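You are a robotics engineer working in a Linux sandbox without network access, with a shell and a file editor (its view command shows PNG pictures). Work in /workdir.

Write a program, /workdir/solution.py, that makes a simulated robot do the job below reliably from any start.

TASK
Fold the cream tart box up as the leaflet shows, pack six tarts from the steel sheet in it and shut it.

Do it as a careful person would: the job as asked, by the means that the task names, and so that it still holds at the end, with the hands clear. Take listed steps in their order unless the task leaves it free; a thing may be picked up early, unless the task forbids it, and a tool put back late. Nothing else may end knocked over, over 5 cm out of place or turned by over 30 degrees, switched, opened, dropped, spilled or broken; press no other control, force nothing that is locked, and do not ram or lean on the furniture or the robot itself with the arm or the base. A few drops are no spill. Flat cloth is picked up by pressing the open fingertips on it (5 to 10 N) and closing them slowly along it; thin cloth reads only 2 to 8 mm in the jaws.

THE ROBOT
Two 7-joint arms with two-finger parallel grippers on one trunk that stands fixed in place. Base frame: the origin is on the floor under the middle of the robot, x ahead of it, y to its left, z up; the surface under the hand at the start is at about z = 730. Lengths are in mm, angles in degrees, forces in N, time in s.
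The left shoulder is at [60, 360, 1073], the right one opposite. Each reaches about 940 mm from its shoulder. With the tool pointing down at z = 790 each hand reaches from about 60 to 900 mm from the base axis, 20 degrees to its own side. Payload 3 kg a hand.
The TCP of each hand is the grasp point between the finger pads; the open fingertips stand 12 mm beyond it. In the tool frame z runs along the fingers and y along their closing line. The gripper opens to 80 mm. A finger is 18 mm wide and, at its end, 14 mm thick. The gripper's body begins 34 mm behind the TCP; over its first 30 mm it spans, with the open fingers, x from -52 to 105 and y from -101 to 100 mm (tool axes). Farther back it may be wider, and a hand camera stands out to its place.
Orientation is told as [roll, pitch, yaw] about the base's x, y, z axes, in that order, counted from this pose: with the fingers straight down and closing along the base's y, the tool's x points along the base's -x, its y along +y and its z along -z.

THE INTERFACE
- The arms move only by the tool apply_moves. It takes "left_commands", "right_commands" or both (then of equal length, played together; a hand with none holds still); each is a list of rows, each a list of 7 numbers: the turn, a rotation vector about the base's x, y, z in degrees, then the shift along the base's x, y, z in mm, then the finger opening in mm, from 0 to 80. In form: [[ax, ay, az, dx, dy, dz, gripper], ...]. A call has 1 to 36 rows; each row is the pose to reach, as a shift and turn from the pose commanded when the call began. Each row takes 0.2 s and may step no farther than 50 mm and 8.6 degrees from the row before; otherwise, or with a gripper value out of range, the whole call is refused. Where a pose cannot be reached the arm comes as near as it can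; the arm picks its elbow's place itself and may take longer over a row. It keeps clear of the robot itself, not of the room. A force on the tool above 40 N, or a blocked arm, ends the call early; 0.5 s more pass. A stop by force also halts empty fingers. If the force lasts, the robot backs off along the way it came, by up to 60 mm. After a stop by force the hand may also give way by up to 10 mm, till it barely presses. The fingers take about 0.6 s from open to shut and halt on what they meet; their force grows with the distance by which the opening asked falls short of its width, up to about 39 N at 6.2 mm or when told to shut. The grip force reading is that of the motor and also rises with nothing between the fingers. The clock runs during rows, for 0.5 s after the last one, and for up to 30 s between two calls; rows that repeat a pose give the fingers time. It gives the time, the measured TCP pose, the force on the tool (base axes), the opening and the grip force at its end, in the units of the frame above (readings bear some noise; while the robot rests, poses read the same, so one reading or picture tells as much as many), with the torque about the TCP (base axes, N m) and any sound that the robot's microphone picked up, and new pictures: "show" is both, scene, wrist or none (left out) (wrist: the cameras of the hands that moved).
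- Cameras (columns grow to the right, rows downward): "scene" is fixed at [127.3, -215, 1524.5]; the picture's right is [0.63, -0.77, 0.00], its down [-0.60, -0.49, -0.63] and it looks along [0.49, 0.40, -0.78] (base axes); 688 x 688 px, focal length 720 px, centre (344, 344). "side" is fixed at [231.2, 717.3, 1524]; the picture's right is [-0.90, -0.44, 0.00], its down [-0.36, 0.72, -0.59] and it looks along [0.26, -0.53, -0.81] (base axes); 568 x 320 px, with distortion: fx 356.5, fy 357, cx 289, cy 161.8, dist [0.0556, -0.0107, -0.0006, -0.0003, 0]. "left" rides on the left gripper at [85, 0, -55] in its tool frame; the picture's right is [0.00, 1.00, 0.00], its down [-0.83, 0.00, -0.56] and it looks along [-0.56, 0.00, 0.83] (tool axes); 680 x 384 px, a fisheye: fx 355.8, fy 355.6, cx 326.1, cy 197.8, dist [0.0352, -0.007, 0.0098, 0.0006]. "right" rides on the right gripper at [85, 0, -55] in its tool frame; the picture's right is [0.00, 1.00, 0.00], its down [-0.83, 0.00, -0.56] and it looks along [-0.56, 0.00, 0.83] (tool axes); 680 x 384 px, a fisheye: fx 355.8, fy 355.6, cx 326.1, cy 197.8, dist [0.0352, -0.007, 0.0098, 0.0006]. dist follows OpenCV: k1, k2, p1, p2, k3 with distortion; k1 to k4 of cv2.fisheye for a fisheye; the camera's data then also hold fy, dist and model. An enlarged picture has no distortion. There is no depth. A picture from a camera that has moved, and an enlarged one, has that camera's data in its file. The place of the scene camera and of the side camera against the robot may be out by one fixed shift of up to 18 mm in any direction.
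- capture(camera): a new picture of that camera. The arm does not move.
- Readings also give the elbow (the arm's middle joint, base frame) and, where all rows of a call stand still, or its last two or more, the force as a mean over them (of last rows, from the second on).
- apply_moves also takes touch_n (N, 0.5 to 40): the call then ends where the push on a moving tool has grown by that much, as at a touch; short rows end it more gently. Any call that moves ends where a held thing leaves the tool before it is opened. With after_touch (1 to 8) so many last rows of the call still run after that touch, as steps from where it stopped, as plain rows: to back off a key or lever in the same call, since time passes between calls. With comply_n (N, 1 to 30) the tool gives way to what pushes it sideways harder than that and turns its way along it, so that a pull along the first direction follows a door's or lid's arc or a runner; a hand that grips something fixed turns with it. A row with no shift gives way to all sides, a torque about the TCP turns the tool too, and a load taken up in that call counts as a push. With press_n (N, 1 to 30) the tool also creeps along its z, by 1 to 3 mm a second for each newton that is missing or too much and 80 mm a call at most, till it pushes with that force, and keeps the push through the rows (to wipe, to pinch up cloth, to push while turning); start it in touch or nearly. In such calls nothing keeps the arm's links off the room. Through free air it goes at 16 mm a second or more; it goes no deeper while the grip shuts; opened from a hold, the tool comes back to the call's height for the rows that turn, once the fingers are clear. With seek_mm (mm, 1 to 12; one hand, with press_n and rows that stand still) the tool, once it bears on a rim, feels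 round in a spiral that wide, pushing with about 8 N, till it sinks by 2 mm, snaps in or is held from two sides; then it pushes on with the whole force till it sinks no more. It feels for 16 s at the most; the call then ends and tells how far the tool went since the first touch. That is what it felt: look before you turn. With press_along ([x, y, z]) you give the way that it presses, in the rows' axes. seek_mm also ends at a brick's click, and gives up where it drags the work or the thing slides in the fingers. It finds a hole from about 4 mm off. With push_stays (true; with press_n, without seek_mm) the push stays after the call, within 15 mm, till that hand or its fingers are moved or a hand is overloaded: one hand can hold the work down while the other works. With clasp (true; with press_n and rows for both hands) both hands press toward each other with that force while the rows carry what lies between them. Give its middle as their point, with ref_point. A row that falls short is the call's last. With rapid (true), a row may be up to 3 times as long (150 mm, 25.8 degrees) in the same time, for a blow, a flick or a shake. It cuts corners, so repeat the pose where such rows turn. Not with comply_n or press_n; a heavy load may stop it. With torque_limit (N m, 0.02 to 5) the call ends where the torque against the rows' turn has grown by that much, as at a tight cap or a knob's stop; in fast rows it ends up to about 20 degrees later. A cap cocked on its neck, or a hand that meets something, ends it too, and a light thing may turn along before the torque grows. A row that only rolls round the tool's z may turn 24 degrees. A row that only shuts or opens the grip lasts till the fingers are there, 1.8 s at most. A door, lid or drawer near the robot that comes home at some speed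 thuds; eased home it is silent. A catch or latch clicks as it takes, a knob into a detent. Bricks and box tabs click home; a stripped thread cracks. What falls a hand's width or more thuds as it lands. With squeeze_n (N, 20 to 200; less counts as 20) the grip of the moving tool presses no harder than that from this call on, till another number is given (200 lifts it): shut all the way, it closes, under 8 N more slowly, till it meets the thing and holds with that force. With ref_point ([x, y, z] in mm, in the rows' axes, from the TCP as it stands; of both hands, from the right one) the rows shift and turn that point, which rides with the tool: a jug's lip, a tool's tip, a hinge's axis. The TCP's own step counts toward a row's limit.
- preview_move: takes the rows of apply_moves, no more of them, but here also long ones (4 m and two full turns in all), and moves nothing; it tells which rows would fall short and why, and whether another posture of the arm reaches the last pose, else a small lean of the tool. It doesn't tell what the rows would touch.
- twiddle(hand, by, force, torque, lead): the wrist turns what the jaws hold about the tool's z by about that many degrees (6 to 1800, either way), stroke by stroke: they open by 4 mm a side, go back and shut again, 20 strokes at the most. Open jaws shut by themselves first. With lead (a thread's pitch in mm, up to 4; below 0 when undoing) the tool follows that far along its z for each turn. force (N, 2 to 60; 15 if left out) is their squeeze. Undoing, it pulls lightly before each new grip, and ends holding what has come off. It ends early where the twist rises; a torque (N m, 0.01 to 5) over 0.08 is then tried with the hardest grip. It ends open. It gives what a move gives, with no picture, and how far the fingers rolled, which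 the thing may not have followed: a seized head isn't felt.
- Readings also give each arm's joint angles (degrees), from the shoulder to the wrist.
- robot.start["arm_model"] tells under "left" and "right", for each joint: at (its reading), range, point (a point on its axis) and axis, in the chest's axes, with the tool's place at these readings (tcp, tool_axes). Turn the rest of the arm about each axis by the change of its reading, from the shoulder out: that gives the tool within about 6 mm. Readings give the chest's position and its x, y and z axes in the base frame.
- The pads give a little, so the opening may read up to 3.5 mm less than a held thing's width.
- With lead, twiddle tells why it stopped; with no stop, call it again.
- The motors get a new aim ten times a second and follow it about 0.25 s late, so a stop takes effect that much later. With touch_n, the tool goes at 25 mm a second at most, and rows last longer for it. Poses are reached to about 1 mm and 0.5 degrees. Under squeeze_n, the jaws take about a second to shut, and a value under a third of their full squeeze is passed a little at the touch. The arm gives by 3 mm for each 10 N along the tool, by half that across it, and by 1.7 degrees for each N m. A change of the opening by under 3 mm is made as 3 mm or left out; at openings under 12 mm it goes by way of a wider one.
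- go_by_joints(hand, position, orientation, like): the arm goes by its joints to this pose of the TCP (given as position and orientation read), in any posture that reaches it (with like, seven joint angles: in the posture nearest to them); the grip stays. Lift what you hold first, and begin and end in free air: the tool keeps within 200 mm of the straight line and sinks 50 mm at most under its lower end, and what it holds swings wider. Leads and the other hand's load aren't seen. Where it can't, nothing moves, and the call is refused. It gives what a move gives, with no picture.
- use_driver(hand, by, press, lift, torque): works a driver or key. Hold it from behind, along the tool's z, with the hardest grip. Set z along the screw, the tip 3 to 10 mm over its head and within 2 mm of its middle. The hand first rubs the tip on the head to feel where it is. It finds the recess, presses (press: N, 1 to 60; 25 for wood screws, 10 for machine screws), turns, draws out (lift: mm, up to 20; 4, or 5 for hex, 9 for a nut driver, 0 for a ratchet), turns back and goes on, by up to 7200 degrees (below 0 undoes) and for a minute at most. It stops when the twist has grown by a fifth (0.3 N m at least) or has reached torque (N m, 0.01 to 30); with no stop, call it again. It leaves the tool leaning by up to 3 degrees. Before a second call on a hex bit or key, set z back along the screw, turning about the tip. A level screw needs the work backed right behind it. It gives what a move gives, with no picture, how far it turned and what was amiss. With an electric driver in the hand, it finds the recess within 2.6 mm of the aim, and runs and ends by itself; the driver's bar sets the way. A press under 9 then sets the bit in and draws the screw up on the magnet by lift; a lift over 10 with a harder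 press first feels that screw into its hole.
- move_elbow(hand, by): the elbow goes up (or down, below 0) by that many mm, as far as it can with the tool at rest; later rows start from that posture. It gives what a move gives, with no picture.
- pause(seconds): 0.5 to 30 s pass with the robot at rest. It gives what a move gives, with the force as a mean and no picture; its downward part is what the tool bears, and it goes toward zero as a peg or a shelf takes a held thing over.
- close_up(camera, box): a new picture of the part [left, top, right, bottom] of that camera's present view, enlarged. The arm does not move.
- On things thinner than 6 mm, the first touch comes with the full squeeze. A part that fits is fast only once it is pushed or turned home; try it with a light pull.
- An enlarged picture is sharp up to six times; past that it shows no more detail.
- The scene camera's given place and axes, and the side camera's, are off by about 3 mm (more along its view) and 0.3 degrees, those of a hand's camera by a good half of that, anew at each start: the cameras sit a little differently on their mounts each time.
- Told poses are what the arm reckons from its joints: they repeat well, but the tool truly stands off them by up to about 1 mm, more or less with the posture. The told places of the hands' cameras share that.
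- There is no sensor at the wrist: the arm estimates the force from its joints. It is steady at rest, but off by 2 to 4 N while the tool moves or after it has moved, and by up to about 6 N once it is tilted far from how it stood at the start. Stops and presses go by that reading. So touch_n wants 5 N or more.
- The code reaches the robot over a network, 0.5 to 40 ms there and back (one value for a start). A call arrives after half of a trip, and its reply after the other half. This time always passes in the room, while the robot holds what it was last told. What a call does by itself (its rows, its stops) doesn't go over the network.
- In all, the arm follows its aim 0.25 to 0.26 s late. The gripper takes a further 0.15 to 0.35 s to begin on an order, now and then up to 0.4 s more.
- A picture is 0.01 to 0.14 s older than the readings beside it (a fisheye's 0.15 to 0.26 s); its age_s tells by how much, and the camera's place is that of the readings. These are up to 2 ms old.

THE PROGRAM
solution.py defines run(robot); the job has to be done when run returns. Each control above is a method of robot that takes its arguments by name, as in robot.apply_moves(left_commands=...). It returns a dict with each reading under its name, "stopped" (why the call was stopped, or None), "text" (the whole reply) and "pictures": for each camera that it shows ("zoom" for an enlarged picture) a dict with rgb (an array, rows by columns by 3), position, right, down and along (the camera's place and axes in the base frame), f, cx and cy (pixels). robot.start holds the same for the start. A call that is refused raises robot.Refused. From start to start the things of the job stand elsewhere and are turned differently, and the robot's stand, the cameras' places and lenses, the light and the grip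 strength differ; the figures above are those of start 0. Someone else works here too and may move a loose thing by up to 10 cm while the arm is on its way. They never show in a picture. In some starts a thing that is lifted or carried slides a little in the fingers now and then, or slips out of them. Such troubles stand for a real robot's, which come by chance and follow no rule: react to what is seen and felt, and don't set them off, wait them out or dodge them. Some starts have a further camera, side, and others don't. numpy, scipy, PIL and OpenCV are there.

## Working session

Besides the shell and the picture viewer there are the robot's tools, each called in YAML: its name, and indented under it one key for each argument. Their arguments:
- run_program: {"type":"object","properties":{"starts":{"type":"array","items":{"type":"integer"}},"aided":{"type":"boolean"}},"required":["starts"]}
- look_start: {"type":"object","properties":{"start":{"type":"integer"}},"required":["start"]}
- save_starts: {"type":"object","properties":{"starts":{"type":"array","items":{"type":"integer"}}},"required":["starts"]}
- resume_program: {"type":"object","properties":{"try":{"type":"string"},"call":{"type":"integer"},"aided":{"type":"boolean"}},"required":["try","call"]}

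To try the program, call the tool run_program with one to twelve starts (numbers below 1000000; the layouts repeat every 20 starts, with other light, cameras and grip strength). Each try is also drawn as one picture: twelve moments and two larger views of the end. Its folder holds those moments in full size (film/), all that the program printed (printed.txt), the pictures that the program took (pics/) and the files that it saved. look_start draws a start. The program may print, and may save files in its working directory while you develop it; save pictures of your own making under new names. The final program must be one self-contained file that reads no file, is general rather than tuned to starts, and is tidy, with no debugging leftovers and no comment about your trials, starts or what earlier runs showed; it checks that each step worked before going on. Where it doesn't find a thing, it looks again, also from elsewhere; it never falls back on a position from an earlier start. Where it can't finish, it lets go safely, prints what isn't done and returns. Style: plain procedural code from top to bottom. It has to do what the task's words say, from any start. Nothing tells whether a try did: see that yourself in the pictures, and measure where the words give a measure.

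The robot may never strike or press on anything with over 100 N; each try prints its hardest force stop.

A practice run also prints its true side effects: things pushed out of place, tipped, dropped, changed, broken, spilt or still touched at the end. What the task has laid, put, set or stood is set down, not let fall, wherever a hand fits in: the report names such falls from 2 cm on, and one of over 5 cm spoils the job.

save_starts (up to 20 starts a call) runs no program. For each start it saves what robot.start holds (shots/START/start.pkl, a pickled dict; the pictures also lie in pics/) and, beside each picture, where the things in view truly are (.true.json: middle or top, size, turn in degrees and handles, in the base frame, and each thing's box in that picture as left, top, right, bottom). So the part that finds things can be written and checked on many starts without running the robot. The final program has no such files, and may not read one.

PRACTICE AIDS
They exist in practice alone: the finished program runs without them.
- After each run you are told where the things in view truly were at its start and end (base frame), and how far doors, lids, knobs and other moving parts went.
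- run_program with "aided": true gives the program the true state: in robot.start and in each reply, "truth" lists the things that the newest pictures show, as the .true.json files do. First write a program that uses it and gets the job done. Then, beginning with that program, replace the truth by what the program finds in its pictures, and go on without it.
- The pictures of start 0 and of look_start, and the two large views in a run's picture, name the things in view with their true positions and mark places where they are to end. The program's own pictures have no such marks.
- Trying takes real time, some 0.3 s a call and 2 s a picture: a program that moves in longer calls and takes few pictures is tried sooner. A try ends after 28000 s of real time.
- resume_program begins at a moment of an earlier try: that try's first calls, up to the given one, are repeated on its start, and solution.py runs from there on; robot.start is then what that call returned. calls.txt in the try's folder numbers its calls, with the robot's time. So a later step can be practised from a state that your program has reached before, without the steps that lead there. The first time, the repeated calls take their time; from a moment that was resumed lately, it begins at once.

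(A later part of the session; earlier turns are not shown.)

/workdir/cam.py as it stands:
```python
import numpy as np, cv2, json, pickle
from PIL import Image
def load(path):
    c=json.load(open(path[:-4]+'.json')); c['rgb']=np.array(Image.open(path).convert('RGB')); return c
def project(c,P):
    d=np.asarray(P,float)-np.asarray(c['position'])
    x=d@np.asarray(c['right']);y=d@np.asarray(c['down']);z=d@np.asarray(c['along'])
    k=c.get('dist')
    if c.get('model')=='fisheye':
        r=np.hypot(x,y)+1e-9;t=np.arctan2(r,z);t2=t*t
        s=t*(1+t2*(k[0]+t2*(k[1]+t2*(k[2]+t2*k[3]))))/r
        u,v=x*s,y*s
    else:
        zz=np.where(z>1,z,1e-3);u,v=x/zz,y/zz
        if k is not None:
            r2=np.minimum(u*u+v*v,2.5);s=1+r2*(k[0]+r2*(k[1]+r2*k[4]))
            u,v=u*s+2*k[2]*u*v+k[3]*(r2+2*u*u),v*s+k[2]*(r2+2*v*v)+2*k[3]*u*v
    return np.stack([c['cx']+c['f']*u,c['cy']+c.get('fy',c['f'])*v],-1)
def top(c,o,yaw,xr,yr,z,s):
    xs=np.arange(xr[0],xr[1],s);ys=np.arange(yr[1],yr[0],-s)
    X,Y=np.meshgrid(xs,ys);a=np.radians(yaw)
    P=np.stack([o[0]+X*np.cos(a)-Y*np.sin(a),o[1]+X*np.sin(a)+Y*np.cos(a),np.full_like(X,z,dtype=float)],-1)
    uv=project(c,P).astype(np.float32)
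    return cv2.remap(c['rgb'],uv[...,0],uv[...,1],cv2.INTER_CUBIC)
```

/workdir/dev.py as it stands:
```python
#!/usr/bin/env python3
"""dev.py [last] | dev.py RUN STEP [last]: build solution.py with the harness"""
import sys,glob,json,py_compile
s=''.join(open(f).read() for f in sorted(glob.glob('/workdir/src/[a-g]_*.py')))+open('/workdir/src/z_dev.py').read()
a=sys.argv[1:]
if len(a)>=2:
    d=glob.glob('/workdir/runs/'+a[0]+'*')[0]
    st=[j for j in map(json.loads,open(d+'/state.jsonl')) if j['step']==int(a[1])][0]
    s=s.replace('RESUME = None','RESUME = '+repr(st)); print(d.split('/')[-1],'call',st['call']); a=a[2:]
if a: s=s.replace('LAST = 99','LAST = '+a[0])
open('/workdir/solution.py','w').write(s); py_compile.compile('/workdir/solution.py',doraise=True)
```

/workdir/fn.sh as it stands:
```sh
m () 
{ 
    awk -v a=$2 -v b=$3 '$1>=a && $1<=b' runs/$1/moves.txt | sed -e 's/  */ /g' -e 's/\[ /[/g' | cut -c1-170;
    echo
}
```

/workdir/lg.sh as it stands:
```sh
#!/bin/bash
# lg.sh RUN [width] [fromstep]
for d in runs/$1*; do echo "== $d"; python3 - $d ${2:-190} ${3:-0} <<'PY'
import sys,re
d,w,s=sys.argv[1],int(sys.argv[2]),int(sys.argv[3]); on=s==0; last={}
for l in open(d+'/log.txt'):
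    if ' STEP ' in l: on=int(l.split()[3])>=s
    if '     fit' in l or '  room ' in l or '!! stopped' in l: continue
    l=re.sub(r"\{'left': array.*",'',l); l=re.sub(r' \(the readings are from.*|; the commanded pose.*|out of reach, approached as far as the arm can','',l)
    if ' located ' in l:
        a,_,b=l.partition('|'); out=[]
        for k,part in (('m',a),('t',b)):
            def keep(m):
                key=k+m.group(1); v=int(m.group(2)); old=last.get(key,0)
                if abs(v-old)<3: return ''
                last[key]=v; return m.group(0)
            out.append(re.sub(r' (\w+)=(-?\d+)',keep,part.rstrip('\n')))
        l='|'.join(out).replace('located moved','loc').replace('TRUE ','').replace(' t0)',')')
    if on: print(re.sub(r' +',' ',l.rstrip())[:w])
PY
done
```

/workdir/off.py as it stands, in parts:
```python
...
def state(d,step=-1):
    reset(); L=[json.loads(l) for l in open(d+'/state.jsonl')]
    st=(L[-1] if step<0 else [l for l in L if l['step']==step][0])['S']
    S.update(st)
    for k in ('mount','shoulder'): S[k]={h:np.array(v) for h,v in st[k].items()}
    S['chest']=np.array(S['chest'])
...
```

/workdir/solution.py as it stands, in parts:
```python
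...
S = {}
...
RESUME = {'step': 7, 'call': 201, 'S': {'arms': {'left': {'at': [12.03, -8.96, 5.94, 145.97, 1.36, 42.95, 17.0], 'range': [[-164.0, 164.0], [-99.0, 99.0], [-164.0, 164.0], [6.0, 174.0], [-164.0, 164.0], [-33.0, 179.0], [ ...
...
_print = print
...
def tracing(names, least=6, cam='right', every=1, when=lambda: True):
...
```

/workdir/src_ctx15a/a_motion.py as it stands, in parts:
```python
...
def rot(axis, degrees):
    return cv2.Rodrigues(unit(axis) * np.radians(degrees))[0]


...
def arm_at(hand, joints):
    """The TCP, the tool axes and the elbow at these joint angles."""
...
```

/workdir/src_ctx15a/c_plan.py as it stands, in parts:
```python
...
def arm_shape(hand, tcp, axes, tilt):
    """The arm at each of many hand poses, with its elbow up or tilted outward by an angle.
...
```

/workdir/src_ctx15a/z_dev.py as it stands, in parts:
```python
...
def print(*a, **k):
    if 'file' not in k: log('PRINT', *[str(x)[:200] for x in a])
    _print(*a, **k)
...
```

```bash
cd /workdir && ./dev.py 106_start51 7 7 && cat >> solution.py <<'EOF'

RESUME['call']=230
RESUME['S']['box'].update({'x':466.3,'y':236.0,'yaw':3.2,'front wall':49,'wall top':56,'inner wall':29})
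TRIES=1
tracing(['front wall','wall top','inner wall','right front ear','right side'], least=20, every=2)
EOF
ls runs | tail -25 | tr '\n' ' '
```

```text
106_start51 call 201
101_start120 101_start60 101_start80 102_start49 103_start49 104_start41 104_start59 105_start44 105_start45 105_start48 105_start54 105_start55 105_start58 106_start41 106_start42 106_start43 106_start45 106_start46 106_start47 106_start49 106_start50 106_start51 106_start56 107_start42 108_start51 
```

resume_program:
  try: "106_start51"
  call: 230
  aided: true

```text
start 51: the program ran to its end; ended at 553 s after 63 calls; force stops 0; side effects: none; picture: runs/109_start51/film.png
truly, at the start (base frame, mm): cream tart box middle [600.0, 180.0, 731.0], turned 7.0 degrees; tart middle [490.0, -142.0, 744.0], turned 117.0 degrees; cream tart box inside top [600.0, 182.0, 733.0], turned 7.0 degrees; tart middle [632.0, -62.0, 744.0], turned -168.0 degrees; tart middle [487.0, -68.0, 744.0], turned 92.0 degrees; tart middle [560.0, -65.0, 744.0], turned 142.0 degrees; tart middle [563.0, -139.0, 744.0], turned 167.0 degrees; tart middle [636.0, -136.0, 744.0], turned -143.0 degrees; cream tart box left back ear middle [475.0, 263.0, 731.0], turned to 0.0 degrees (shut 90.0, open 0.0); cream tart box left side middle [487.0, 165.0, 731.0], turned to 0.0 degrees (shut 90.0, open 0.0); steel sheet middle [561.0, -102.0, 734.0], turned -88.0 degrees; cream tart box back wall middle [587.0, 278.0, 731.0], turned to -0.0 degrees (shut 90.0, open 0.0); cream tart box left lid wing middle [472.0, 361.0, 731.0], turned to 0.0 degrees (shut 90.0, open 0.0); cream tart box left front ear middle [500.0, 64.0, 731.0], turned to -0.0 degrees (shut 90.0, open 0.0); basket middle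 [555.0, -375.0, 748.0], turned -90.0 degrees; cream tart box lid middle [575.0, 372.0, 731.0], turned to 0.0 degrees (shut 90.0, open 0.0)
truly, at the end (base frame, mm): cream tart box middle [467.0, 236.0, 732.0], turned 3.0 degrees; tart middle [490.0, -142.0, 744.0], turned 117.0 degrees; cream tart box inside top [467.0, 238.0, 733.0], turned 3.0 degrees; tart middle [632.0, -62.0, 744.0], turned -168.0 degrees; tart middle [487.0, -68.0, 744.0], turned 92.0 degrees; tart middle [560.0, -65.0, 744.0], turned 142.0 degrees; tart middle [563.0, -139.0, 744.0], turned 167.0 degrees; tart middle [636.0, -136.0, 744.0], turned -143.0 degrees; cream tart box wall top middle [471.0, 162.0, 777.0], turned to 85.2 degrees (shut 90.0, open 0.0); cream tart box inner wall middle [471.0, 166.0, 755.0], turned to 93.8 degrees (shut 90.0, open 0.0); cream tart box front wall middle [472.0, 159.0, 754.0], turned to 89.4 degrees (shut 90.0, open 0.0); cream tart box left front ear middle [408.0, 159.0, 755.0], turned to 89.6 degrees (shut 90.0, open 0.0); cream tart box left side middle [375.0, 231.0, 754.0], turned to 89.0 degrees (shut 90.0, open 0.0); cream tart box right side middle [559.0, 241.0, 754.0], turned to 89.0 degrees (shut 90.0, open 0.0); cream tart box left back ear middle [397.0, 306.0, 754.0], turned to 87.8 degrees (shut 90.0, open 0.0); cream tart box lid flap middle [451.0, 518.0, 732.0], turned to 0.2 degrees (shut 90.0, open 0.0)
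truly, parts that move: cream tart box left back ear turns from 90 (shut) to 0 (open) degrees: 0 at the start, 0 to 87.9 on the way, 87.8 at the end; cream tart box left side turns from 90 (shut) to 0 (open) degrees: 0 at the start, 0 to 90 on the way, 89 at the end; cream tart box back wall turns from 90 (shut) to 0 (open) degrees: -0 at the start, -0 to 1 on the way, -0 at the end; cream tart box left lid wing turns from 90 (shut) to 0 (open) degrees: 0 at the start, 0 to 0.2 on the way, 0.2 at the end; cream tart box left front ear turns from 90 (shut) to 0 (open) degrees: -0 at the start, -0 to 91.6 on the way, 89.6 at the end; cream tart box lid turns from 90 (shut) to 0 (open) degrees: 0 at the start, 0 to 0.2 on the way, 0 at the end; cream tart box inner wall turns from 90 (shut) to 0 (open) degrees: 30.5 at the start, 30.4 to 109.1 on the way, 93.8 at the end; cream tart box wall top turns from 90 (shut) to 0 (open) degrees: 54.4 at the start, 54.4 to 96.7 on the way, 85.2 at the end
The box is folded, packed and shut.
```

```bash
cd /workdir && cat runs/109*/log.txt | cut -c1-190 | sed 's/  */ /g' | grep -v ' fit'; . fn.sh; m 109_start51 268 282
```

```text
 230 491 STEP 7 do_front 
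 230 491 room [20. 11.] 20
 240 503 tr r [ -68.4 -195.8 64.2] F [ 1. 1. -0.] fw=49 wt=54 iw=30 rfe=85 rs=86
 242 504 tr r [ -67.8 -133.6 47. ] F [-1. -1. -0.] fw=49 wt=54 iw=30 rfe=85 rs=86
 244 505 tr r [ -68.1 -117.9 44.8] F [ 1. -2. 1.] fw=49 wt=54 iw=30 rfe=85 rs=86
 246 506 tr r [ -68.2 -107.7 45.4] F [ 0. -1. 0.] fw=56 wt=58 iw=30 rfe=85 rs=86
 248 507 tr r [-68.5 -97.8 44.9] F [ 1. -5. 0.] fw=64 wt=62 iw=30 rfe=86 rs=86
 250 508 tr r [-68.2 -87.8 45. ] F [ 1. -3. 1.] fw=70 wt=64 iw=31 rfe=87 rs=86
 252 509 tr r [-68.2 -77.6 45.1] F [-0. -3. 0.] fw=71 wt=66 iw=33 rfe=87 rs=85
 254 510 tr r [-68.2 -68.3 45.1] F [ 1. -5. 0.] fw=77 wt=63 iw=33 rfe=88 rs=85
 256 512 tr r [-69. -61.8 44.4] F [ 0. -5. 0.] fw=85 wt=62 iw=33 rfe=89 rs=85
 258 512 tr r [-68.5 -60.3 42.7] F [-0. -4. 0.] fw=87 wt=63 iw=35 rfe=92 rs=85
 260 513 tr r [-68.2 -60.4 41.8] F [ 0. -3. 3.] fw=87 wt=66 iw=38 rfe=91 rs=85
 262 515 tr r [-68.2 -61.4 33.1] F [ 1. -0. 2.] fw=86 wt=76 iw=44 rfe=89 rs=87
 264 516 tr r [-68.6 -62.8 24.6] F [1. 0. 2.] fw=87 wt=87 iw=49 rfe=89 rs=89
 266 518 tr r [-68. -64.4 17.7] F [-0. 1. 1.] fw=88 wt=91 iw=57 rfe=90 rs=89
 268 518 tr r [-68.3 -64.7 11.7] F [-0. 1. 3.] fw=88 wt=96 iw=56 rfe=90 rs=90
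 275 527 !! ['heard: click, click']
 283 542 located moved 0.6 (466.5 236.2 3.1) ls=89 rs=89 rbe=82 lbe=82 rfe=82 lfe=82 fw=89 wt=84 iw=95 | TRUE (467 236 3 t0) iw=98 wt=81 rfe=90 fw=89 lfe=90 rs=89 rbe=88 lbe=88 ls=89
 283 542 room [20. 11.] 20
 293 553 located moved 0.2 (466.6 236.1 3.1) ls=89 rs=89 rbe=82 lbe=82 rfe=82 lfe=82 fw=89 wt=84 iw=95 | TRUE (467 236 3 t0) iw=94 wt=85 rfe=90 fw=89 lfe=90 rs=89 rbe=88 lbe=88 ls=89
 293 553 STEP 8 do_flap left wing
 293 553 PRINT The box is folded, packed and shut.
269 519.9 roll_front L [25. 98.2 5.7] F [-4.7 0.1 22.8] g79.8/0.3 tl 3 ey 362 | R* [-68.3 -65.7 11. ] F [-2.5 0.1 1.1] g25.2/2.4 tl -9 ey -105 | 
270 521.2 roll_front L [25.1 98.3 5.7] F [-4.1 0.3 22.3] g79.8/0.1 tl 3 ey 362 | R* [-68.1 -66.9 12.2] F [-0.8 -0.2 3. ] g21.6/20.5 tl -10 ey -105 | 
271 523.0 roll_front L [25.3 98.4 5.7] F [-3.7 0.3 22.1] g79.8/0.4 tl 3 ey 362 | R* [-68.4 -68.5 14.3] F [-2.1 0.7 1.8] g18.2/19.2 tl -10 ey -107 | 
272 524.3 roll_front L [25.4 98.4 5.8] F [-3.4 0.6 22.2] g79.8/0.0 tl 3 ey 363 | R* [-67.9 -71.2 15. ] F [0.7 -0. 0.8] g12.9/10.6 tl -10 ey -107 | 
273 526.1 roll_front L [25.4 98. 5.8] F [-3.3 -0.5 23. ] g79.8/0.1 tl 3 ey 362 | R* [-67.7 -73.3 16.2] F [1.2 2.1 -4.2] g9.0/33.4 tl -10 ey -107 | 
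274 527.2 roll_front L [25.4 98. 5.8] F [-3. -0.4 22.8] g79.8/0.0 tl 3 ey 362 | R* [-68. -73.4 15.3] F [1.1 2.7 -3.5] g9.2/10.7 tl -10 ey -107 | 
275 529.3 roll_front L [25.5 98. 5.8] F [-2.5 0. 22.3] g79.8/0.2 tl 3 ey 363 | R* [-67.4 -73.6 10.1] F [-4.5 -5.5 11.9] g9.5/11.3 tl -10 ey -106 | 
276 531.2 roll_front L [25.5 98. 5.8] F [-2.9 -0.1 22.4] g79.8/0.0 tl 3 ey 362 | R* [-68.7 -74.3 25.5] F [1.4 0.6 -1.1] g30.5/0.0 tl -10 ey -112 | 
277 532.5 lift_off L* [25.4 97.9 10.1] F [0.1 0.4 -0.9] g79.8/0.0 tl 2 ey 362 | R [-68.3 -74.1 25.2] F [1.4 0.5 -1.1] g30.5/0.1 tl -10 ey -112 | 
278 535.2 let_go L* [24.5 97.7 89.4] F [-0.4 0.1 -1.3] g79.8/0.0 tl 0 ey 359 | R* [-68.2 -74. 90.8] F [-0.6 0.9 -0.8] g30.5/0.1 tl -9 ey -138 | 
279 536.7 lift_to L [24.5 97.4 89.5] F [0.3 1. -0.5] g79.8/0.0 tl 0 ey 359 | R* [-158. -194.3 90.1] F [-0.9 -0.6 -0.8] g30.5/0.1 tl -5 ey -214 | 
280 540.8 go L* [1.5 232.2 280.3] F [0.2 0.3 -0.4] g79.8/0.1 tl 2 ey 359 | R* [-13.7 -38.2 280.4] F [-2.1 -1.5 -1.3] g80.1/0.1 tl -8 ey -169 | 
```

```bash
cd /workdir && ./sm.sh 106; ./lg.sh 106_start45 170 7 | head -30; . fn.sh; m 106_start51 205 222
```

```text
106_start41 [1@12 x2 mv] [2@74 x2 ] [7@229 x4 235:guard*2, 235:the arms have too little room here*2, mv*2] [12@451 x7 496:loss*5] [13@632 DONE t=1208]
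106_start42 [7@205 x4 211:guard*2, 211:the arms have too little room here*2, mv*2] [12@424 x8 462:loss*4, 554:notheld*2, 555:the tart has slipped] [13@619 DONE t=1143]
106_start43 [3@89 x4 mv, 103:(left hand): the arm was blocked (arm near the other arm)*3] [7@223 x4 229:guard*2, 229:the arms have too little room here*2, mv*2] [12@443 x14 457:loss*5, 549:a hand fell short of its aim, mv, 609:the tart is not where it was seen*5, 734:Not done: not all six tarts are packed]
106_start45 [1@12 mv*2, 19:(right hand):  40 N] [7@223 x8 229:guard*7, 229:the arms have too little room here*3, mv*4, 268:a hand fell short of its aim, 349:(right hand):  45 N, 368:(right hand):  42 N, 386:(right hand):  40 N, 405:(right hand):  44 N, 415:Not done: the front wall is not locked]
106_start46 [1@12 x2 mv] [7@216 x4 ] [12@408 x7 421:loss*6] [13@574 DONE t=1102]
106_start47 [1@12 x2 mv] [7@189 x2 207:loss] [10@296 x2 ] [12@369 x7 381:loss*5] [13@539 DONE t=1043]
106_start49 [7@195 x3 201:guard, 201:the arms have too little room here, mv] [8@266 x2 mv] [10@355 x2 mv] [12@443 x7 456:loss*5] [13@626 DONE t=1170]
106_start50 [2@49 x2 mv] [7@235 x3 253:guard*2, 253:a hand fell short of its aim, mv] [12@426 x7 mv, 449:loss*5] [13@616 DONE t=1170]
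106_start51 [1@11 x2 mv*2] [7@201 x8 220:(left hand):  40 N, 221:loss, 240:(right hand):  44 N*2, 258:(right hand):  45 N, 277:(right hand):  40 N, 314:(right hand):  42 N*2, 333:(right hand):  43 N, 361:Not done: the front wall is not locked]
106_start56 [7@185 x2 ] [11@319 x2 329:(left hand):  40 N] [12@358 x8 393:loss*4, 400:notheld*2, 401:the tart has slipped] [13@538 DONE t=1002]
== runs/106_start45
 223 457 STEP 7 do_front
 229 466 !! preview left hand would fall short: row 9 (row 9: the arm would meet the other arm; short by 61.0 mm and 0.0 degrees; another posture of the arm reaches the l
 229 466 PRINT Trouble: the arms have too little room here
 235 475 loc 0.9 (385.1 281.7 7.5) | (384 283 7)
 235 475 carry to [404. 269. 26.]
 249 498 loc 1.6 (404.3 270.0 26.4) | (404 271 26)
 263 517 pushed 9 [ -2. -15. 4.]
 268 534 !! ['right hand : row 1 (row 1: the arm would meet the other arm; short by 6.0 mm and 0.0 degrees)']
 268 535 PRINT Trouble: a hand fell short of its aim
 270 536 !! ['right hand : row 11 (row 11: the arm would meet the other arm; short by 6.0 mm and 0.0 degrees)']
 271 540 !! ['left hand : row 5 (row 5: the arm would meet the other arm; short by 7.0 mm and 0.0 degrees)']
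 272 542 !! ['left hand : row 5 (row 5: the arm would meet the other arm; short by 9.0 mm and 0.0 degrees)']
 277 551 loc 1.0 (404.9 270.4 26.6) fw=52 wt=38 iw=49 | (404 272 27) fw=50 wt=55 iw=31
 277 551 carry to [344. 149. 4.]
 290 577 loc 1.3 (344.7 150.0 4.1) rs=90 wt=35 iw=53 | (345 150 4)
 296 585 !! preview left hand would fall short: row 9 (row 9: the arm would meet the other arm; short by 73.0 mm and 0.0 degrees; another posture of the arm reaches the l
 296 585 PRINT Trouble: the arms have too little room here
 302 594 loc 2.2 (343.9 148.3 4.2) rs=84 wt=32 iw=50 | (345 150 4)
 302 594 carry to [338. 206. 7.]
 314 616 loc 2.4 (340.0 207.1 7.1) | (339 208 7)
 320 624 !! preview left hand would fall short: row 9 (row 9: the arm would meet the other arm; short by 73.0 mm and 0.0 degrees; another posture of the arm reaches the l
 320 624 PRINT Trouble: the arms have too little room here
 326 633 loc 0.3 (339.8 206.9 7.1) | (339 208 7)
 326 633 carry to [389. 227. 0.]
 339 655 loc 1.4 (389.8 226.6 0.3) wt=36 | (389 228 0)
 349 677 PRINT Trouble: stopped in row 36 (right hand): the force on the tool passed its limit at 45 N
 358 692 loc 2.7 (390.7 228.9 0.2) | (391 230 0)
 368 713 PRINT Trouble: stopped in row 36 (right hand): the force on the tool passed its limit at 42 N
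 376 727 loc 2.9 (392.6 230.9 0.1) | (392 232 0)
208 446.8 press_down L* [57.8 97.9 5.5] F [-0.8 1. 0.9] g79.8/0.0 tl 21 ey 479 | R [-17.8 -205.4 80.5] F [-1.1 0.3 -0.8] g14.0/0.0 tl -4 ey -203 | 
209 448.3 press_down L* [58.5 98.6 2.9] F [-5.4 2.5 21.9] g79.8/0.1 tl 21 ey 480 | R [-18.1 -205.6 80.7] F [-1.1 0.3 -0.7] g14.0/0.1 tl -4 ey -203 | 
210 449.0 press_down L* [58.5 98.6 2.8] F [-6. 2.7 25.1] g79.8/0.1 tl 21 ey 480 | R [-18.1 -205.6 80.7] F [-1.1 0.2 -0.7] g14.0/0.0 tl -4 ey -203 | 
211 450.8 skim_height L [58.5 98.6 2.8] F [-6.1 2.7 25.4] g79.8/0.1 tl 21 ey 480 | R* [-18.1 -194.8 2.9] F [-1.3 0.2 -0.4] g14.0/0.1 tl -4 ey -167 | 
212 452.7 skim_height L [58.6 98.6 2.8] F [-5.3 2.5 24.3] g79.8/0.1 tl 21 ey 480 | R* [-18.4 -194.4 0.6] F [-2.3 -0.1 4.9] g14.3/0.6 tl -4 ey -167 | 
213 453.8 skim_height L [58.6 98.6 2.8] F [-5.6 2.6 25. ] g79.8/0.1 tl 21 ey 480 | R* [-18.6 -195.5 0.8] F [-1. 0.8 -0.7] g14.0/0.1 tl -4 ey -167 | 
214 455.5 push_edge L [59.8 99.6 2.8] F [-3.2 5. 23.2] g79.8/0.0 tl 21 ey 480 | R* [-18.4 -189.7 1.1] F [-4.7 -12.9 2.2] g12.0/0.2 tl -4 ey -164 | 
215 456.2 push_edge L [60.2 100.4 2.6] F [-1.8 6.2 22. ] g79.5/0.1 tl 21 ey 481 | R* [-18.4 -188.5 1.3] F [-5.9 -15.8 4.9] g11.5/0.0 tl -4 ey -163 | 
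216 459.7 lift_front_edge L [60.7 101. 2.6] F [-0.9 7.3 21.8] g79.5/0.1 tl 21 ey 481 | R* [-18.7 -167.7 47.7] F [-2.7 -4.9 1. ] g13.4/0.0 tl 2 ey -200 | 
217 462.0 lift_front_edge L [60.8 100.8 2.6] F [-1.4 6.9 21.9] g79.5/0.0 tl 21 ey 481 | R* [-18.1 -197.5 4.2] F [3.1 2.4 4.9] g13.4/0.0 tl 4 ey -200 | 
218 470.1 roll_front L [60.8 100.4 2.6] F [-2. 6. 23.9] g79.8/0.0 tl 21 ey 480 | R* [-68.3 -69.3 54.5] F [0.2 0.2 4.4] g38.1/0.7 tl 1 ey -160 | 
219 472.9 roll_front L [60.5 100.5 2.7] F [-1.5 5. 22.6] g79.8/0.1 tl 21 ey 480 | R* [-68.6 -69.3 12.1] F [-0.9 1.2 2.7] g38.4/0.7 tl -4 ey -126 | 
220 473.8 roll_front L [60.9 100.4 3. ] F [-0. 0.7 -0.1] g79.8/0.0 tl 21 ey 481 | R* [-68.5 -65.5 11.1] F [0.6 -0.8 -0.6] g26.3/2.9 tl -4 ey -123 | 
221 475.0 let_go L* [60.9 100.6 3. ] F [-1. 0.3 1.4] g79.8/0.1 tl 21 ey 481 | R [-68.7 -65.8 11.3] F [-1. -0.1 0.1] g24.4/4.1 tl -4 ey -123 | 
222 478.1 let_go L* [61.2 100.8 89.3] F [-0.6 1.3 -1.1] g79.8/0.2 tl 18 ey 461 | R* [-68.6 -66.4 89.4] F [-0.8 -0.5 0.2] g48.4/0.0 tl -4 ey -154 | 
```

```bash
cd /workdir && . fn.sh; m 106_start56 324 331; grep -h "^ 329" runs/106_start56/log.txt | cut -c1-200; m 100_start51 294 299; grep -h "^ 298" runs/100_start51/log.txt | cut -c1-200; m 106_start45 14 20;  grep -h "^  19" runs/106_start45/log.txt | cut -c1-200
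```

```text
325 661.7 pinch_side L [0.4 300.5 74.9] F [0.4 1.4 0.5] g58.9/0.1 tl -1 ey 382 | R* [-92.3 -24.5 14.9] F [-0.1 -1.7 -0.2] g36.5/0.1 tl 5 ey -178 | 
326 665.1 pinch_side L [0.4 300.5 74.9] F [0.3 1.4 0.4] g58.9/0.1 tl -1 ey 382 | R* [-92.1 -24.5 15.6] F [0.1 -1.3 -0.5] g2.6/22.2 tl 5 ey -179 | 
327 666.3 raise_back L [0.2 300.4 75. ] F [0.2 1.4 0.5] g58.9/0.0 tl -1 ey 382 | R* [-91.6 -24.3 15.6] F [-2.6 -2.8 7.7] g2.6/22.8 tl 5 ey -178 | 
328 667.8 skim_height L* [-0.5 299.8 3. ] F [0.5 0.2 0.5] g58.9/0.0 tl -0 ey 394 | R [-91.5 -24.2 15.6] F [-2.7 -2.8 8.2] g2.6/22.5 tl 5 ey -178 | 
329 669.6 skim_height L* [-0.3 300.4 0.4] F [-0.6 1.2 0.2] g58.9/0.1 tl -0 ey 395 | R [-91.5 -24.2 15.6] F [0.1 -1.5 -0.5] g2.6/22.8 tl 5 ey -179 | 
330 672.8 let_go L* [-0.3 300.1 90. ] F [1. 2. 0.6] g58.9/0.1 tl -0 ey 381 | R* [-91.4 -25. 89.7] F [0.6 -1.1 -1.7] g26.7/0.1 tl 5 ey -201 | 
331 674.1 lift_to L [-0.3 300.2 89.6] F [-0.8 0.3 0.1] g58.9/0.1 tl -0 ey 381 | R* [-225.2 -93. 90.4] F [0.3 -1.4 -0.9] g26.7/0.1 tl 3 ey -256 | 

 329   668    !! stopped in row 7 (left hand): the force on the tool passed its limit at 40 N (the readings are from after the stop); the commanded pose is now the mea []
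 329   670 PRINT Trouble: stopped in row 7 (left hand): the force on the tool passed its limit at 40 N (the readings are from after the stop); the commanded pose is now the measured one
294 600.5 press_down L [137.6 204.8 75.2] F [-0.9 0.1 0. ] g35.3/0.1 sw 46 ey 550 | R* [-57.7 205.7 6.2] F [-1.7 0.2 0. ] g79.5/0.0 sw 9 ey -153 | 
295 602.0 press_down L [137.4 204.8 75.3] F [-0.8 0.1 -0.1] g35.3/0.1 sw 46 ey 550 | R* [-56.9 204.9 3.3] F [-5.1 1.6 13.4] g79.5/0.0 sw 9 ey -152 | 
296 603.1 press_down L [137.4 205. 75.4] F [-0.9 0.1 -0.1] g35.3/0.1 sw 46 ey 550 | R* [-56.7 204.8 3.2] F [-8.6 4.7 23.9] g79.5/0.1 sw 9 ey -152 | 
297 604.6 skim_height L* [137. 205.7 2.3] F [-1. 1.5 1. ] g35.3/0.2 sw 57 ey 569 | R [-56.5 204.7 3.1] F [-9.7 5.4 25.7] g79.5/0.1 sw 9 ey -151 | 
298 606.2 skim_height L* [137. 204.9 0.1] F [0.6 0.2 -0.5] g35.6/0.1 sw 57 ey 569 | R [-56.4 204.5 3.5] F [-1.3 1.2 1.4] g79.5/0.2 sw 9 ey -152 | 
299 607.1 let_go L [136.7 205.2 0.3] F [0.4 -0.4 -0.6] g35.3/0.0 sw 57 ey 569 | R* [-55.6 204.1 3.3] F [-4.1 2.3 8.6] g79.5/0.1 sw 9 ey -152 | 

 298   605    !! stopped in row 6 (left hand): the force on the tool passed its limit at 40 N (the readings are from after the stop); the commanded pose is now the mea []
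 298   606 PRINT Trouble: stopped in row 6 (left hand): the force on the tool passed its limit at 40 N (the readings are from after the stop); the commanded pose is now the measured one
14 26.9 go L* [39.9 100.2 72.8] F [0.3 -0.4 0.6] g14.3/0.0 tl -4 ey 300 | R* [-117.6 -102.6 73.1] F [0. 2.3 1.5] g13.8/0.2 tl 1 ey -203 | 
17 28.6 slide L* [40.3 99.3 6.4] F [-0.9 0.4 1.3] g14.3/0.0 tl -4 ey 277 | R* [-118.2 -103.2 7. ] F [1.1 0.6 1.3] g13.8/0.1 tl 1 ey -162 | 
18 29.9 slide L* [39.7 99.5 3.4] F [-2. 0.8 9.6] g14.6/0.1 tl -3 ey 277 | R* [-118.1 -102.9 3.1] F [-0.7 -0.8 7.1] g13.8/0.2 tl 1 ey -159 | 
19 37.2 slide L* [3.7 236.8 3.4] F [0.2 0.3 3.2] g14.3/0.2 tl -0 ey 368 | R* [-91.3 -1.5 3. ] F [0.1 0.5 2.2] g14.0/0.2 tl 3 ey -129 | 
20 39.9 let_go L* [4.6 236.5 89. ] F [0.6 -0.6 1. ] g14.3/0.0 tl -1 ey 368 | R* [-90.5 -1.1 89.8] F [1. -0.4 1.9] g13.8/0.1 tl 3 ey -166 | 

  19    30    !! stopped in row 34 (right hand): the force on the tool passed its limit at 40 N (the readings are from after the stop); the commanded pose is now the m []
  19    37 PRINT Trouble: stopped in row 34 (right hand): the force on the tool passed its limit at 40 N (the readings are from after the stop); the commanded pose is now the measured one
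```

```bash
cd /workdir && . fn.sh; ./lg.sh 106_start43 200 3 | head -40; m 106_start43 98 108
```

```text
== runs/106_start43
 89 202 STEP 3 do_ear right back ear
 89 202 carry to [431. 260. 1.]
 102 225 loc 0.8 (430.5 259.9 0.8) | (430 261 1)
 103 230 PRINT Trouble: stopped in row 17 (left hand): the arm was blocked (arm near the other arm)
 107 236 loc 0.2 (430.5 260.1 0.8) | (430 261 1)
 108 240 PRINT Trouble: stopped in row 17 (left hand): the arm was blocked (arm near the other arm)
 112 246 loc 0.2 (430.5 259.9 0.8) | (430 261 1)
 113 250 PRINT Trouble: stopped in row 17 (left hand): the arm was blocked (arm near the other arm)
 117 256 loc 0.2 (430.6 259.7 0.8) | (430 261 1)
 137 296 loc 1.7 (431.7 259.6 1.1) rbe=82 | (431 261 1) rbe=90
 137 296 STEP 4 do_ear left back ear
 157 336 loc 0.7 (431.9 260.3 1.1) lbe=82 | (432 261 1) lbe=90
 157 336 STEP 5 do_ear right front ear
 157 336 carry to [455. 287. 16.]
 170 357 loc 1.8 (454.4 286.8 16.3) | (454 288 16)
 189 395 loc 3.1 (456.4 287.7 16.8) rs=78 rfe=82 | (456 289 17) rs=79 rfe=84
 189 395 STEP 6 do_ear left front ear
 189 395 carry to [383. 290. 10.]
 203 419 loc 1.4 (382.5 290.3 10.2) rs=85 | (382 291 10) rs=85
 223 460 loc 1.6 (381.5 291.1 9.9) lfe=82 | (381 292 10) ls=88 lfe=88
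 223 460 STEP 7 do_front
 229 469 !! preview left hand would fall short: row 9 (row 9: the arm would meet the other arm; short by 64.0 mm and 0.0 degrees; another posture of the arm reaches the last pose)
 229 469 PRINT Trouble: the arms have too little room here
 235 479 loc 0.7 (381.7 291.2 9.8) | (381 292 10) ls=84
 235 479 carry to [434. 272. 38.]
 249 505 loc 3.3 (436.6 271.9 38.5) | (435 273 39)
 255 514 !! preview right hand would fall short: row 7, 8, 9 (row 7: the arm would meet the other arm; short by 17.0 mm and 3.0 degrees; another posture of the arm reaches the last pose)
 255 514 PRINT Trouble: the arms have too little room here
 261 523 loc 0.9 (435.9 272.5 38.5) | (435 273 39)
 261 523 carry to [485. 239. 43.]
 274 545 loc 0.3 (484.9 238.9 43.0) | (484 240 43)
 289 564 pushed 13 [ -4. -15. 1.]
 307 602 loc 1.3 (486.0 239.7 43.0) ls=89 rs=89 fw=89 wt=84 iw=95 | (485 240 43) rs=88 ls=88 fw=90 wt=75 iw=104 rfe=90
 312 606 !! ['heard: click, click']
 317 615 loc 0.5 (486.0 240.2 43.0) | (486 240 43) wt=81 iw=98
 317 615 STEP 8 do_flap left wing
 330 634 pushed 7 [18. 0. -1.]
 343 674 loc 0.8 (485.5 241.2 43.2) lw=91 | (485 241 43) lw=91
 343 674 STEP 9 do_flap right wing
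98 221.3 release_side L [-55.2 341.5 340. ] F [1. -0. -0.6] g79.8/0.0 tl 1 ey 317 | R* [-92.6 18.8 88.8] F [1.8 -0.9 0. ] g35.7/0.0 tl 3 ey -113 | 
99 224.2 go L* [-0.5 198.8 279.3] F [-0.9 1.5 -0.2] g79.8/0.1 tl -6 ey 313 | R* [-5.3 -71.4 279.3] F [-1.1 0.3 0. ] g80.0/0.1 tl 1 ey -202 | 
103 229.8 go L* [25.7 232.2 167.1] F [-0.1 0.9 -2.2] g79.8/0.0 tl 0 ey 392 | R* [-164.2 -23. 168.3] F [3.3 1.3 -0.7] g4.0/0.2 tl -5 ey -160 | 
104 231.6 let_go L* [25.1 231. 169.5] F [-0.3 -0.5 -1.6] g79.8/0.0 tl 0 ey 392 | R* [-166.3 -23.5 169.5] F [0.6 -0.3 -0.1] g4.0/0.1 tl -5 ey -161 | 
105 235.5 go L* [-0.2 197.8 282.2] F [0.9 -0.1 -1.4] g79.8/0.1 tl 1 ey 347 | R* [-6.5 -71.2 281.7] F [0.1 -1.3 0. ] g79.8/0.0 tl 2 ey -203 | 
108 239.9 go L* [25.4 232.4 165.5] F [-0.2 0.8 -2.5] g79.8/0.1 tl 0 ey 393 | R* [-163.9 -22.9 167.1] F [1.5 -0.3 0.9] g4.8/0.0 tl -4 ey -160 | 
```

```bash
cd /workdir && grep survey runs/106_start43/log.txt | tail -1 | cut -c1-260; cat runs/106_start43/printed.txt | head; ./dev.py 106_start43 3 3 && cat >> solution.py <<'EOF'

RESUME['call']=102
RESUME['S']['box'].update({'x':430.5,'y':259.9,'yaw':0.8})
TRIES=1
def make_room(*a): pass
_lg = let_go
def let_go():
    _print(S['reply']['text'])
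    for c in ('scene',): S['robot'].capture(camera=c)
    _lg()
EOF
```

```text
  12    16   survey (471.8 221.1 -11.7)  TRUE (471 222 -12 t0)  edge 238.0 wall 780.0 leaflet [680. 252.   8.] [398.3 -70.7] [145.5  75.3] {'left': array([-0.4,  0.9,  0.1,  0. ,  0. ,  0. ,  0.2]), 'right': array([ 1.1,  1.2, -1.6, -0.3,  0.1, -0. ,  0.2])}
Trouble: stopped in row 17 (left hand): the arm was blocked (arm near the other arm); the commanded pose is now the measured one
Trouble: stopped in row 17 (left hand): the arm was blocked (arm near the other arm); the commanded pose is now the measured one
Trouble: stopped in row 17 (left hand): the arm was blocked (arm near the other arm); the commanded pose is now the measured one
Trouble: the arms have too little room here
Trouble: the arms have too little room here
Trouble: a hand fell short of its aim
Trouble: the tart is not where it was seen
Trouble: the tart is not where it was seen
Trouble: the tart is not where it was seen
Trouble: the tart is not where it was seen
106_start43 call 89
```

resume_program:
  try: "106_start43"
  call: 102
  aided: true

```text
start 43: the program ran to its end; ended at 237 s after 8 calls; force stops 0; side effects: none; picture: runs/110_start43/film.png
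truly, at the start (base frame, mm): cream tart box middle [471.0, 222.0, 731.0], turned -12.0 degrees; tart middle [473.0, -105.0, 744.0], turned -87.0 degrees; cream tart box inside top [472.0, 224.0, 733.0], turned -12.0 degrees; tart middle [327.0, -112.0, 744.0], turned 13.0 degrees; tart middle [400.0, -108.0, 744.0], turned -37.0 degrees; tart middle [323.0, -38.0, 744.0], turned 38.0 degrees; tart middle [396.0, -34.0, 744.0], turned -12.0 degrees; tart middle [469.0, -31.0, 744.0], turned -62.0 degrees; cream tart box back wall middle [491.0, 319.0, 731.0], turned to -0.0 degrees (shut 90.0, open 0.0); cream tart box left back ear middle [380.0, 342.0, 731.0], turned to 0.0 degrees (shut 90.0, open 0.0); cream tart box left side middle [359.0, 245.0, 731.0], turned to 0.0 degrees (shut 90.0, open 0.0); cream tart box lid middle [510.0, 411.0, 731.0], turned to 0.0 degrees (shut 90.0, open 0.0); cream tart box right back ear middle [603.0, 296.0, 731.0], turned to 0.0 degrees (shut 90.0, open 0.0); cream tart box right side middle [583.0, 199.0, 731.0], turned to 0.0 degrees (shut 90.0, open 0.0); cream tart box left lid wing middle [409.0, 435.0, 731.0], turned to 0.0 degrees (shut 90.0, open 0.0); cream tart box front wall middle [451.0, 125.0, 731.0], turned to -0.0 degrees (shut 90.0, open 0.0)
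truly, at the end (base frame, mm): cream tart box middle [430.0, 261.0, 732.0], turned 1.0 degrees; tart middle [473.0, -105.0, 744.0], turned -87.0 degrees; cream tart box inside top [430.0, 262.0, 733.0], turned 1.0 degrees; tart middle [327.0, -112.0, 744.0], turned 13.0 degrees; tart middle [400.0, -108.0, 744.0], turned -37.0 degrees; tart middle [323.0, -38.0, 744.0], turned 38.0 degrees; tart middle [396.0, -34.0, 744.0], turned -12.0 degrees; tart middle [469.0, -31.0, 744.0], turned -62.0 degrees; cream tart box left front ear middle [335.0, 158.0, 754.0], turned to -6.8 degrees (shut 90.0, open 0.0); cream tart box right front ear middle [526.0, 160.0, 754.0], turned to -0.9 degrees (shut 90.0, open 0.0); cream tart box left side middle [337.0, 259.0, 754.0], turned to 85.0 degrees (shut 90.0, open 0.0); cream tart box front wall middle [432.0, 161.0, 732.0], turned to 0.1 degrees (shut 90.0, open 0.0); cream tart box lid middle [427.0, 454.0, 731.0], turned to 0.1 degrees (shut 90.0, open 0.0); cream tart box right side middle [524.0, 262.0, 754.0], turned to 83.2 degrees (shut 90.0, open 0.0); cream tart box wall top middle [432.0, 136.0, 732.0], turned to 0.0 degrees (shut 90.0, open 0.0); cream tart box inner wall middle [433.0, 110.0, 732.0], turned to -0.0 degrees (shut 90.0, open 0.0)
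truly, parts that move: cream tart box back wall turns from 90 (shut) to 0 (open) degrees: -0 at the start, -0.2 to 0.1 on the way, -0.1 at the end; cream tart box left back ear turns from 90 (shut) to 0 (open) degrees: 0 at the start, -17.9 to 0.1 on the way, -6.8 at the end; cream tart box left side turns from 90 (shut) to 0 (open) degrees: 0 at the start, -0.1 to 142.4 on the way, 85 at the end; cream tart box lid turns from 90 (shut) to 0 (open) degrees: 0 at the start, 0 to 0.1 on the way, 0.1 at the end; cream tart box right back ear turns from 90 (shut) to 0 (open) degrees: 0 at the start, -11.4 to 0.1 on the way, -0.9 at the end; cream tart box right side turns from 90 (shut) to 0 (open) degrees: 0 at the start, 0 to 139.9 on the way, 83.2 at the end; cream tart box left lid wing turns from 90 (shut) to 0 (open) degrees: 0 at the start, 0 to 0.2 on the way, 0.2 at the end; cream tart box front wall turns from 90 (shut) to 0 (open) degrees: -0 at the start, -0 to 0.1 on the way, 0.1 at the end
Trouble: stopped in row 17 (left hand): the arm was blocked (arm near the other arm); the commanded pose is now the measured one
time: 229.4
left_position: [453.1, 496.3, 905.0]
left_orientation: [-0.2, -19.9, -89.0]
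left_contact_force: [1.0, 0.9, -1.3]
left_ft_torque: [-0.2, 0.1, -0.2]
left_finger_gap: 79.8
left_finger_force: 0.0
left_joint angles: [-12.0, -1.5, -12.3, 146.9, 25.3, 45.6, -132.9]
left_elbow: [127.0, 392.1, 1390.9]
right_position: [263.3, 235.6, 906.6]
right_orientation: [0.0, -20.1, 0.4]
right_contact_force: [2.2, 0.8, 0.5]
right_ft_torque: [-0.14, -0.28, 0.35]
right_finger_gap: 4.0
right_finger_force: 0.0
right_joint angles: [86.2, 24.2, -12.5, 113.7, -22.8, 39.3, 91.9]
right_elbow: [91.1, -157.9, 1328.1]
left joints allow a turn about the tool's z of: [70.0, -170.0]
right joints allow a turn about the tool's z of: [30.0, -320.0]
chest position: [0.8, 1.1, 1072.9]
chest axes: [[1.0, 0.0, -0.0007], [0.0, 1.0, -0.0011], [0.0007, 0.0011, 1.0]]
stops so far: 1
stopped in row 17 (left hand): the arm was blocked (arm near the other arm); the commanded pose is now the measured one
time: 235.2
left_position: [427.0, 458.1, 1024.4]
left_orientation: [0.1, -0.1, -89.9]
left_contact_force: [0.0, 0.3, -1.1]
left_mean force: [-0.12, 0.19, -1.24]
left_ft_torque: [0.22, -0.14, -0.05]
left_finger_gap: 79.8
left_finger_force: 0.0
left_joint angles: [-13.1, -26.4, -1.9, 152.7, -0.8, 53.5, -104.3]
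left_elbow: [-5.1, 348.1, 1392.9]
right_position: [424.7, 188.0, 1023.0]
right_orientation: [0.0, -0.1, 90.2]
right_contact_force: [-1.4, -3.2, 0.1]
right_mean force: [-1.17, -2.86, 0.26]
right_ft_torque: [0.04, -0.39, 0.02]
right_finger_gap: 79.8
right_finger_force: 0.0
right_joint angles: [52.3, 21.5, 4.6, 96.5, -1.8, 62.0, -32.8]
right_elbow: [172.1, -204.0, 1336.9]
left joints allow a turn about the tool's z of: [150.0, -250.0]
right joints allow a turn about the tool's z of: [160.0, -180.0]
chest position: [0.0, -0.1, 1073.0]
chest axes: [[1.0, 0.0, 0.0], [0.0, 1.0, 0.0], [0.0, 0.0, 1.0]]
stops so far: 1
Not done: the right back ear is not folded in
```

```bash
cd /workdir && ls runs/110*/pics runs/110*/film | head -40; cat > /tmp/g.py <<'EOF'
from off import *
state('runs/110_start43')
def chain(h,q):
    m=S['arms'][h]; P=np.array(list(m['point'])+[m['tcp']],float); A=np.array(m['axis'],float)
    for i in range(7):
        R=rot(A[i],q[i]-m['at'][i]); P[i+1:]=(P[i+1:]-P[i])@R.T+P[i]; A[i+1:]=A[i+1:]@R.T
    return P+S['chest'],A
for h,q in (('left',[-12.0, -1.5, -12.3, 146.9, 25.3, 45.6, -132.9]),('right',[86.2, 24.2, -12.5, 113.7, -22.8, 39.3, 91.9])):
    P,A=chain(h,q); print(h); print(np.c_[P[:7],A].round(2)); print(P[7])
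    tcp,tool,el=arm_at(h,q); print(arm_shape(h,tcp[None],tool[None],0))
EOF
python3 /tmp/g.py 2>&1 || PYTHONPATH=. python3 /tmp/g.py
```

```text
runs/110_start43/film:
00_0s.png
01_16s.png
02_35s.png
03_53s.png
04_67s.png
05_104s.png
06_116s.png
07_139s.png
08_157s.png
09_199s.png
10_224s.png
11_237s.png

runs/110_start43/pics:
128_right.json
128_right.png
130_scene.json
130_scene.png
133_left.json
133_left.png
134_right.json
134_right.png
135_scene.json
135_scene.png
left
[[  59.9   360.   1072.9     0.      0.     -1.  ]
 [  59.9   360.   1072.9    -0.21    0.98    0.  ]
 [  51.8   358.29 1388.79    0.03    0.01   -1.  ]
 [ 126.94  392.24 1390.94   -0.41    0.91   -0.01]
 [ 388.04  508.35 1121.49   -0.52   -0.23    0.82]
 [ 388.04  508.35 1121.49   -0.69    0.68   -0.25]
 [ 452.13  529.59 1000.52   -0.      0.34    0.94]]
[452.61 495.75 906.42]
(array([[ 128.16,  390.29, 1390.85]]), array([[[ 451.6 ,  450.09, 1142.86],
        [ 415.13,  433.9 , 1200.37],
        [ 379.38,  516.4 , 1118.62],
        [ 451.45,  578.05, 1135.06],
        [ 451.93,  544.18, 1040.97],
        [ 270.27,  453.37, 1311.19],
        [ 486.89,  542.54,  960.97],
        [ 416.9 ,  541.39,  961.03]]]), array([59.5]))
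right
[[  59.9  -360.   1072.9     0.      0.      1.  ]
 [  59.9  -360.   1072.9    -1.      0.07    0.  ]
 [  68.51 -230.76 1361.12    0.03    0.41    0.91]
 [  91.16 -158.62 1328.09   -0.96    0.26   -0.09]
 [ 194.8   145.56 1102.28    0.24    0.64   -0.73]
 [ 194.8   145.56 1102.28   -0.94   -0.04   -0.34]
 [ 228.16  233.9  1000.88    0.34    0.     -0.94]]
[262.52 234.33 906.97]
(array([[ 115.08, -164.56, 1328.69]]), array([[[ 282.86,  158.01, 1134.46],
        [ 269.84,  111.88, 1185.47],
        [ 188.9 ,  144.24, 1100.06],
        [ 179.11,  233.31, 1135.2 ],
        [ 213.43,  233.73, 1041.28],
        [ 160.06,   -5.28, 1272.78],
        [ 215.76,  268.87,  961.37],
        [ 216.32,  198.88,  961.26]]]), array([17.57]))
```

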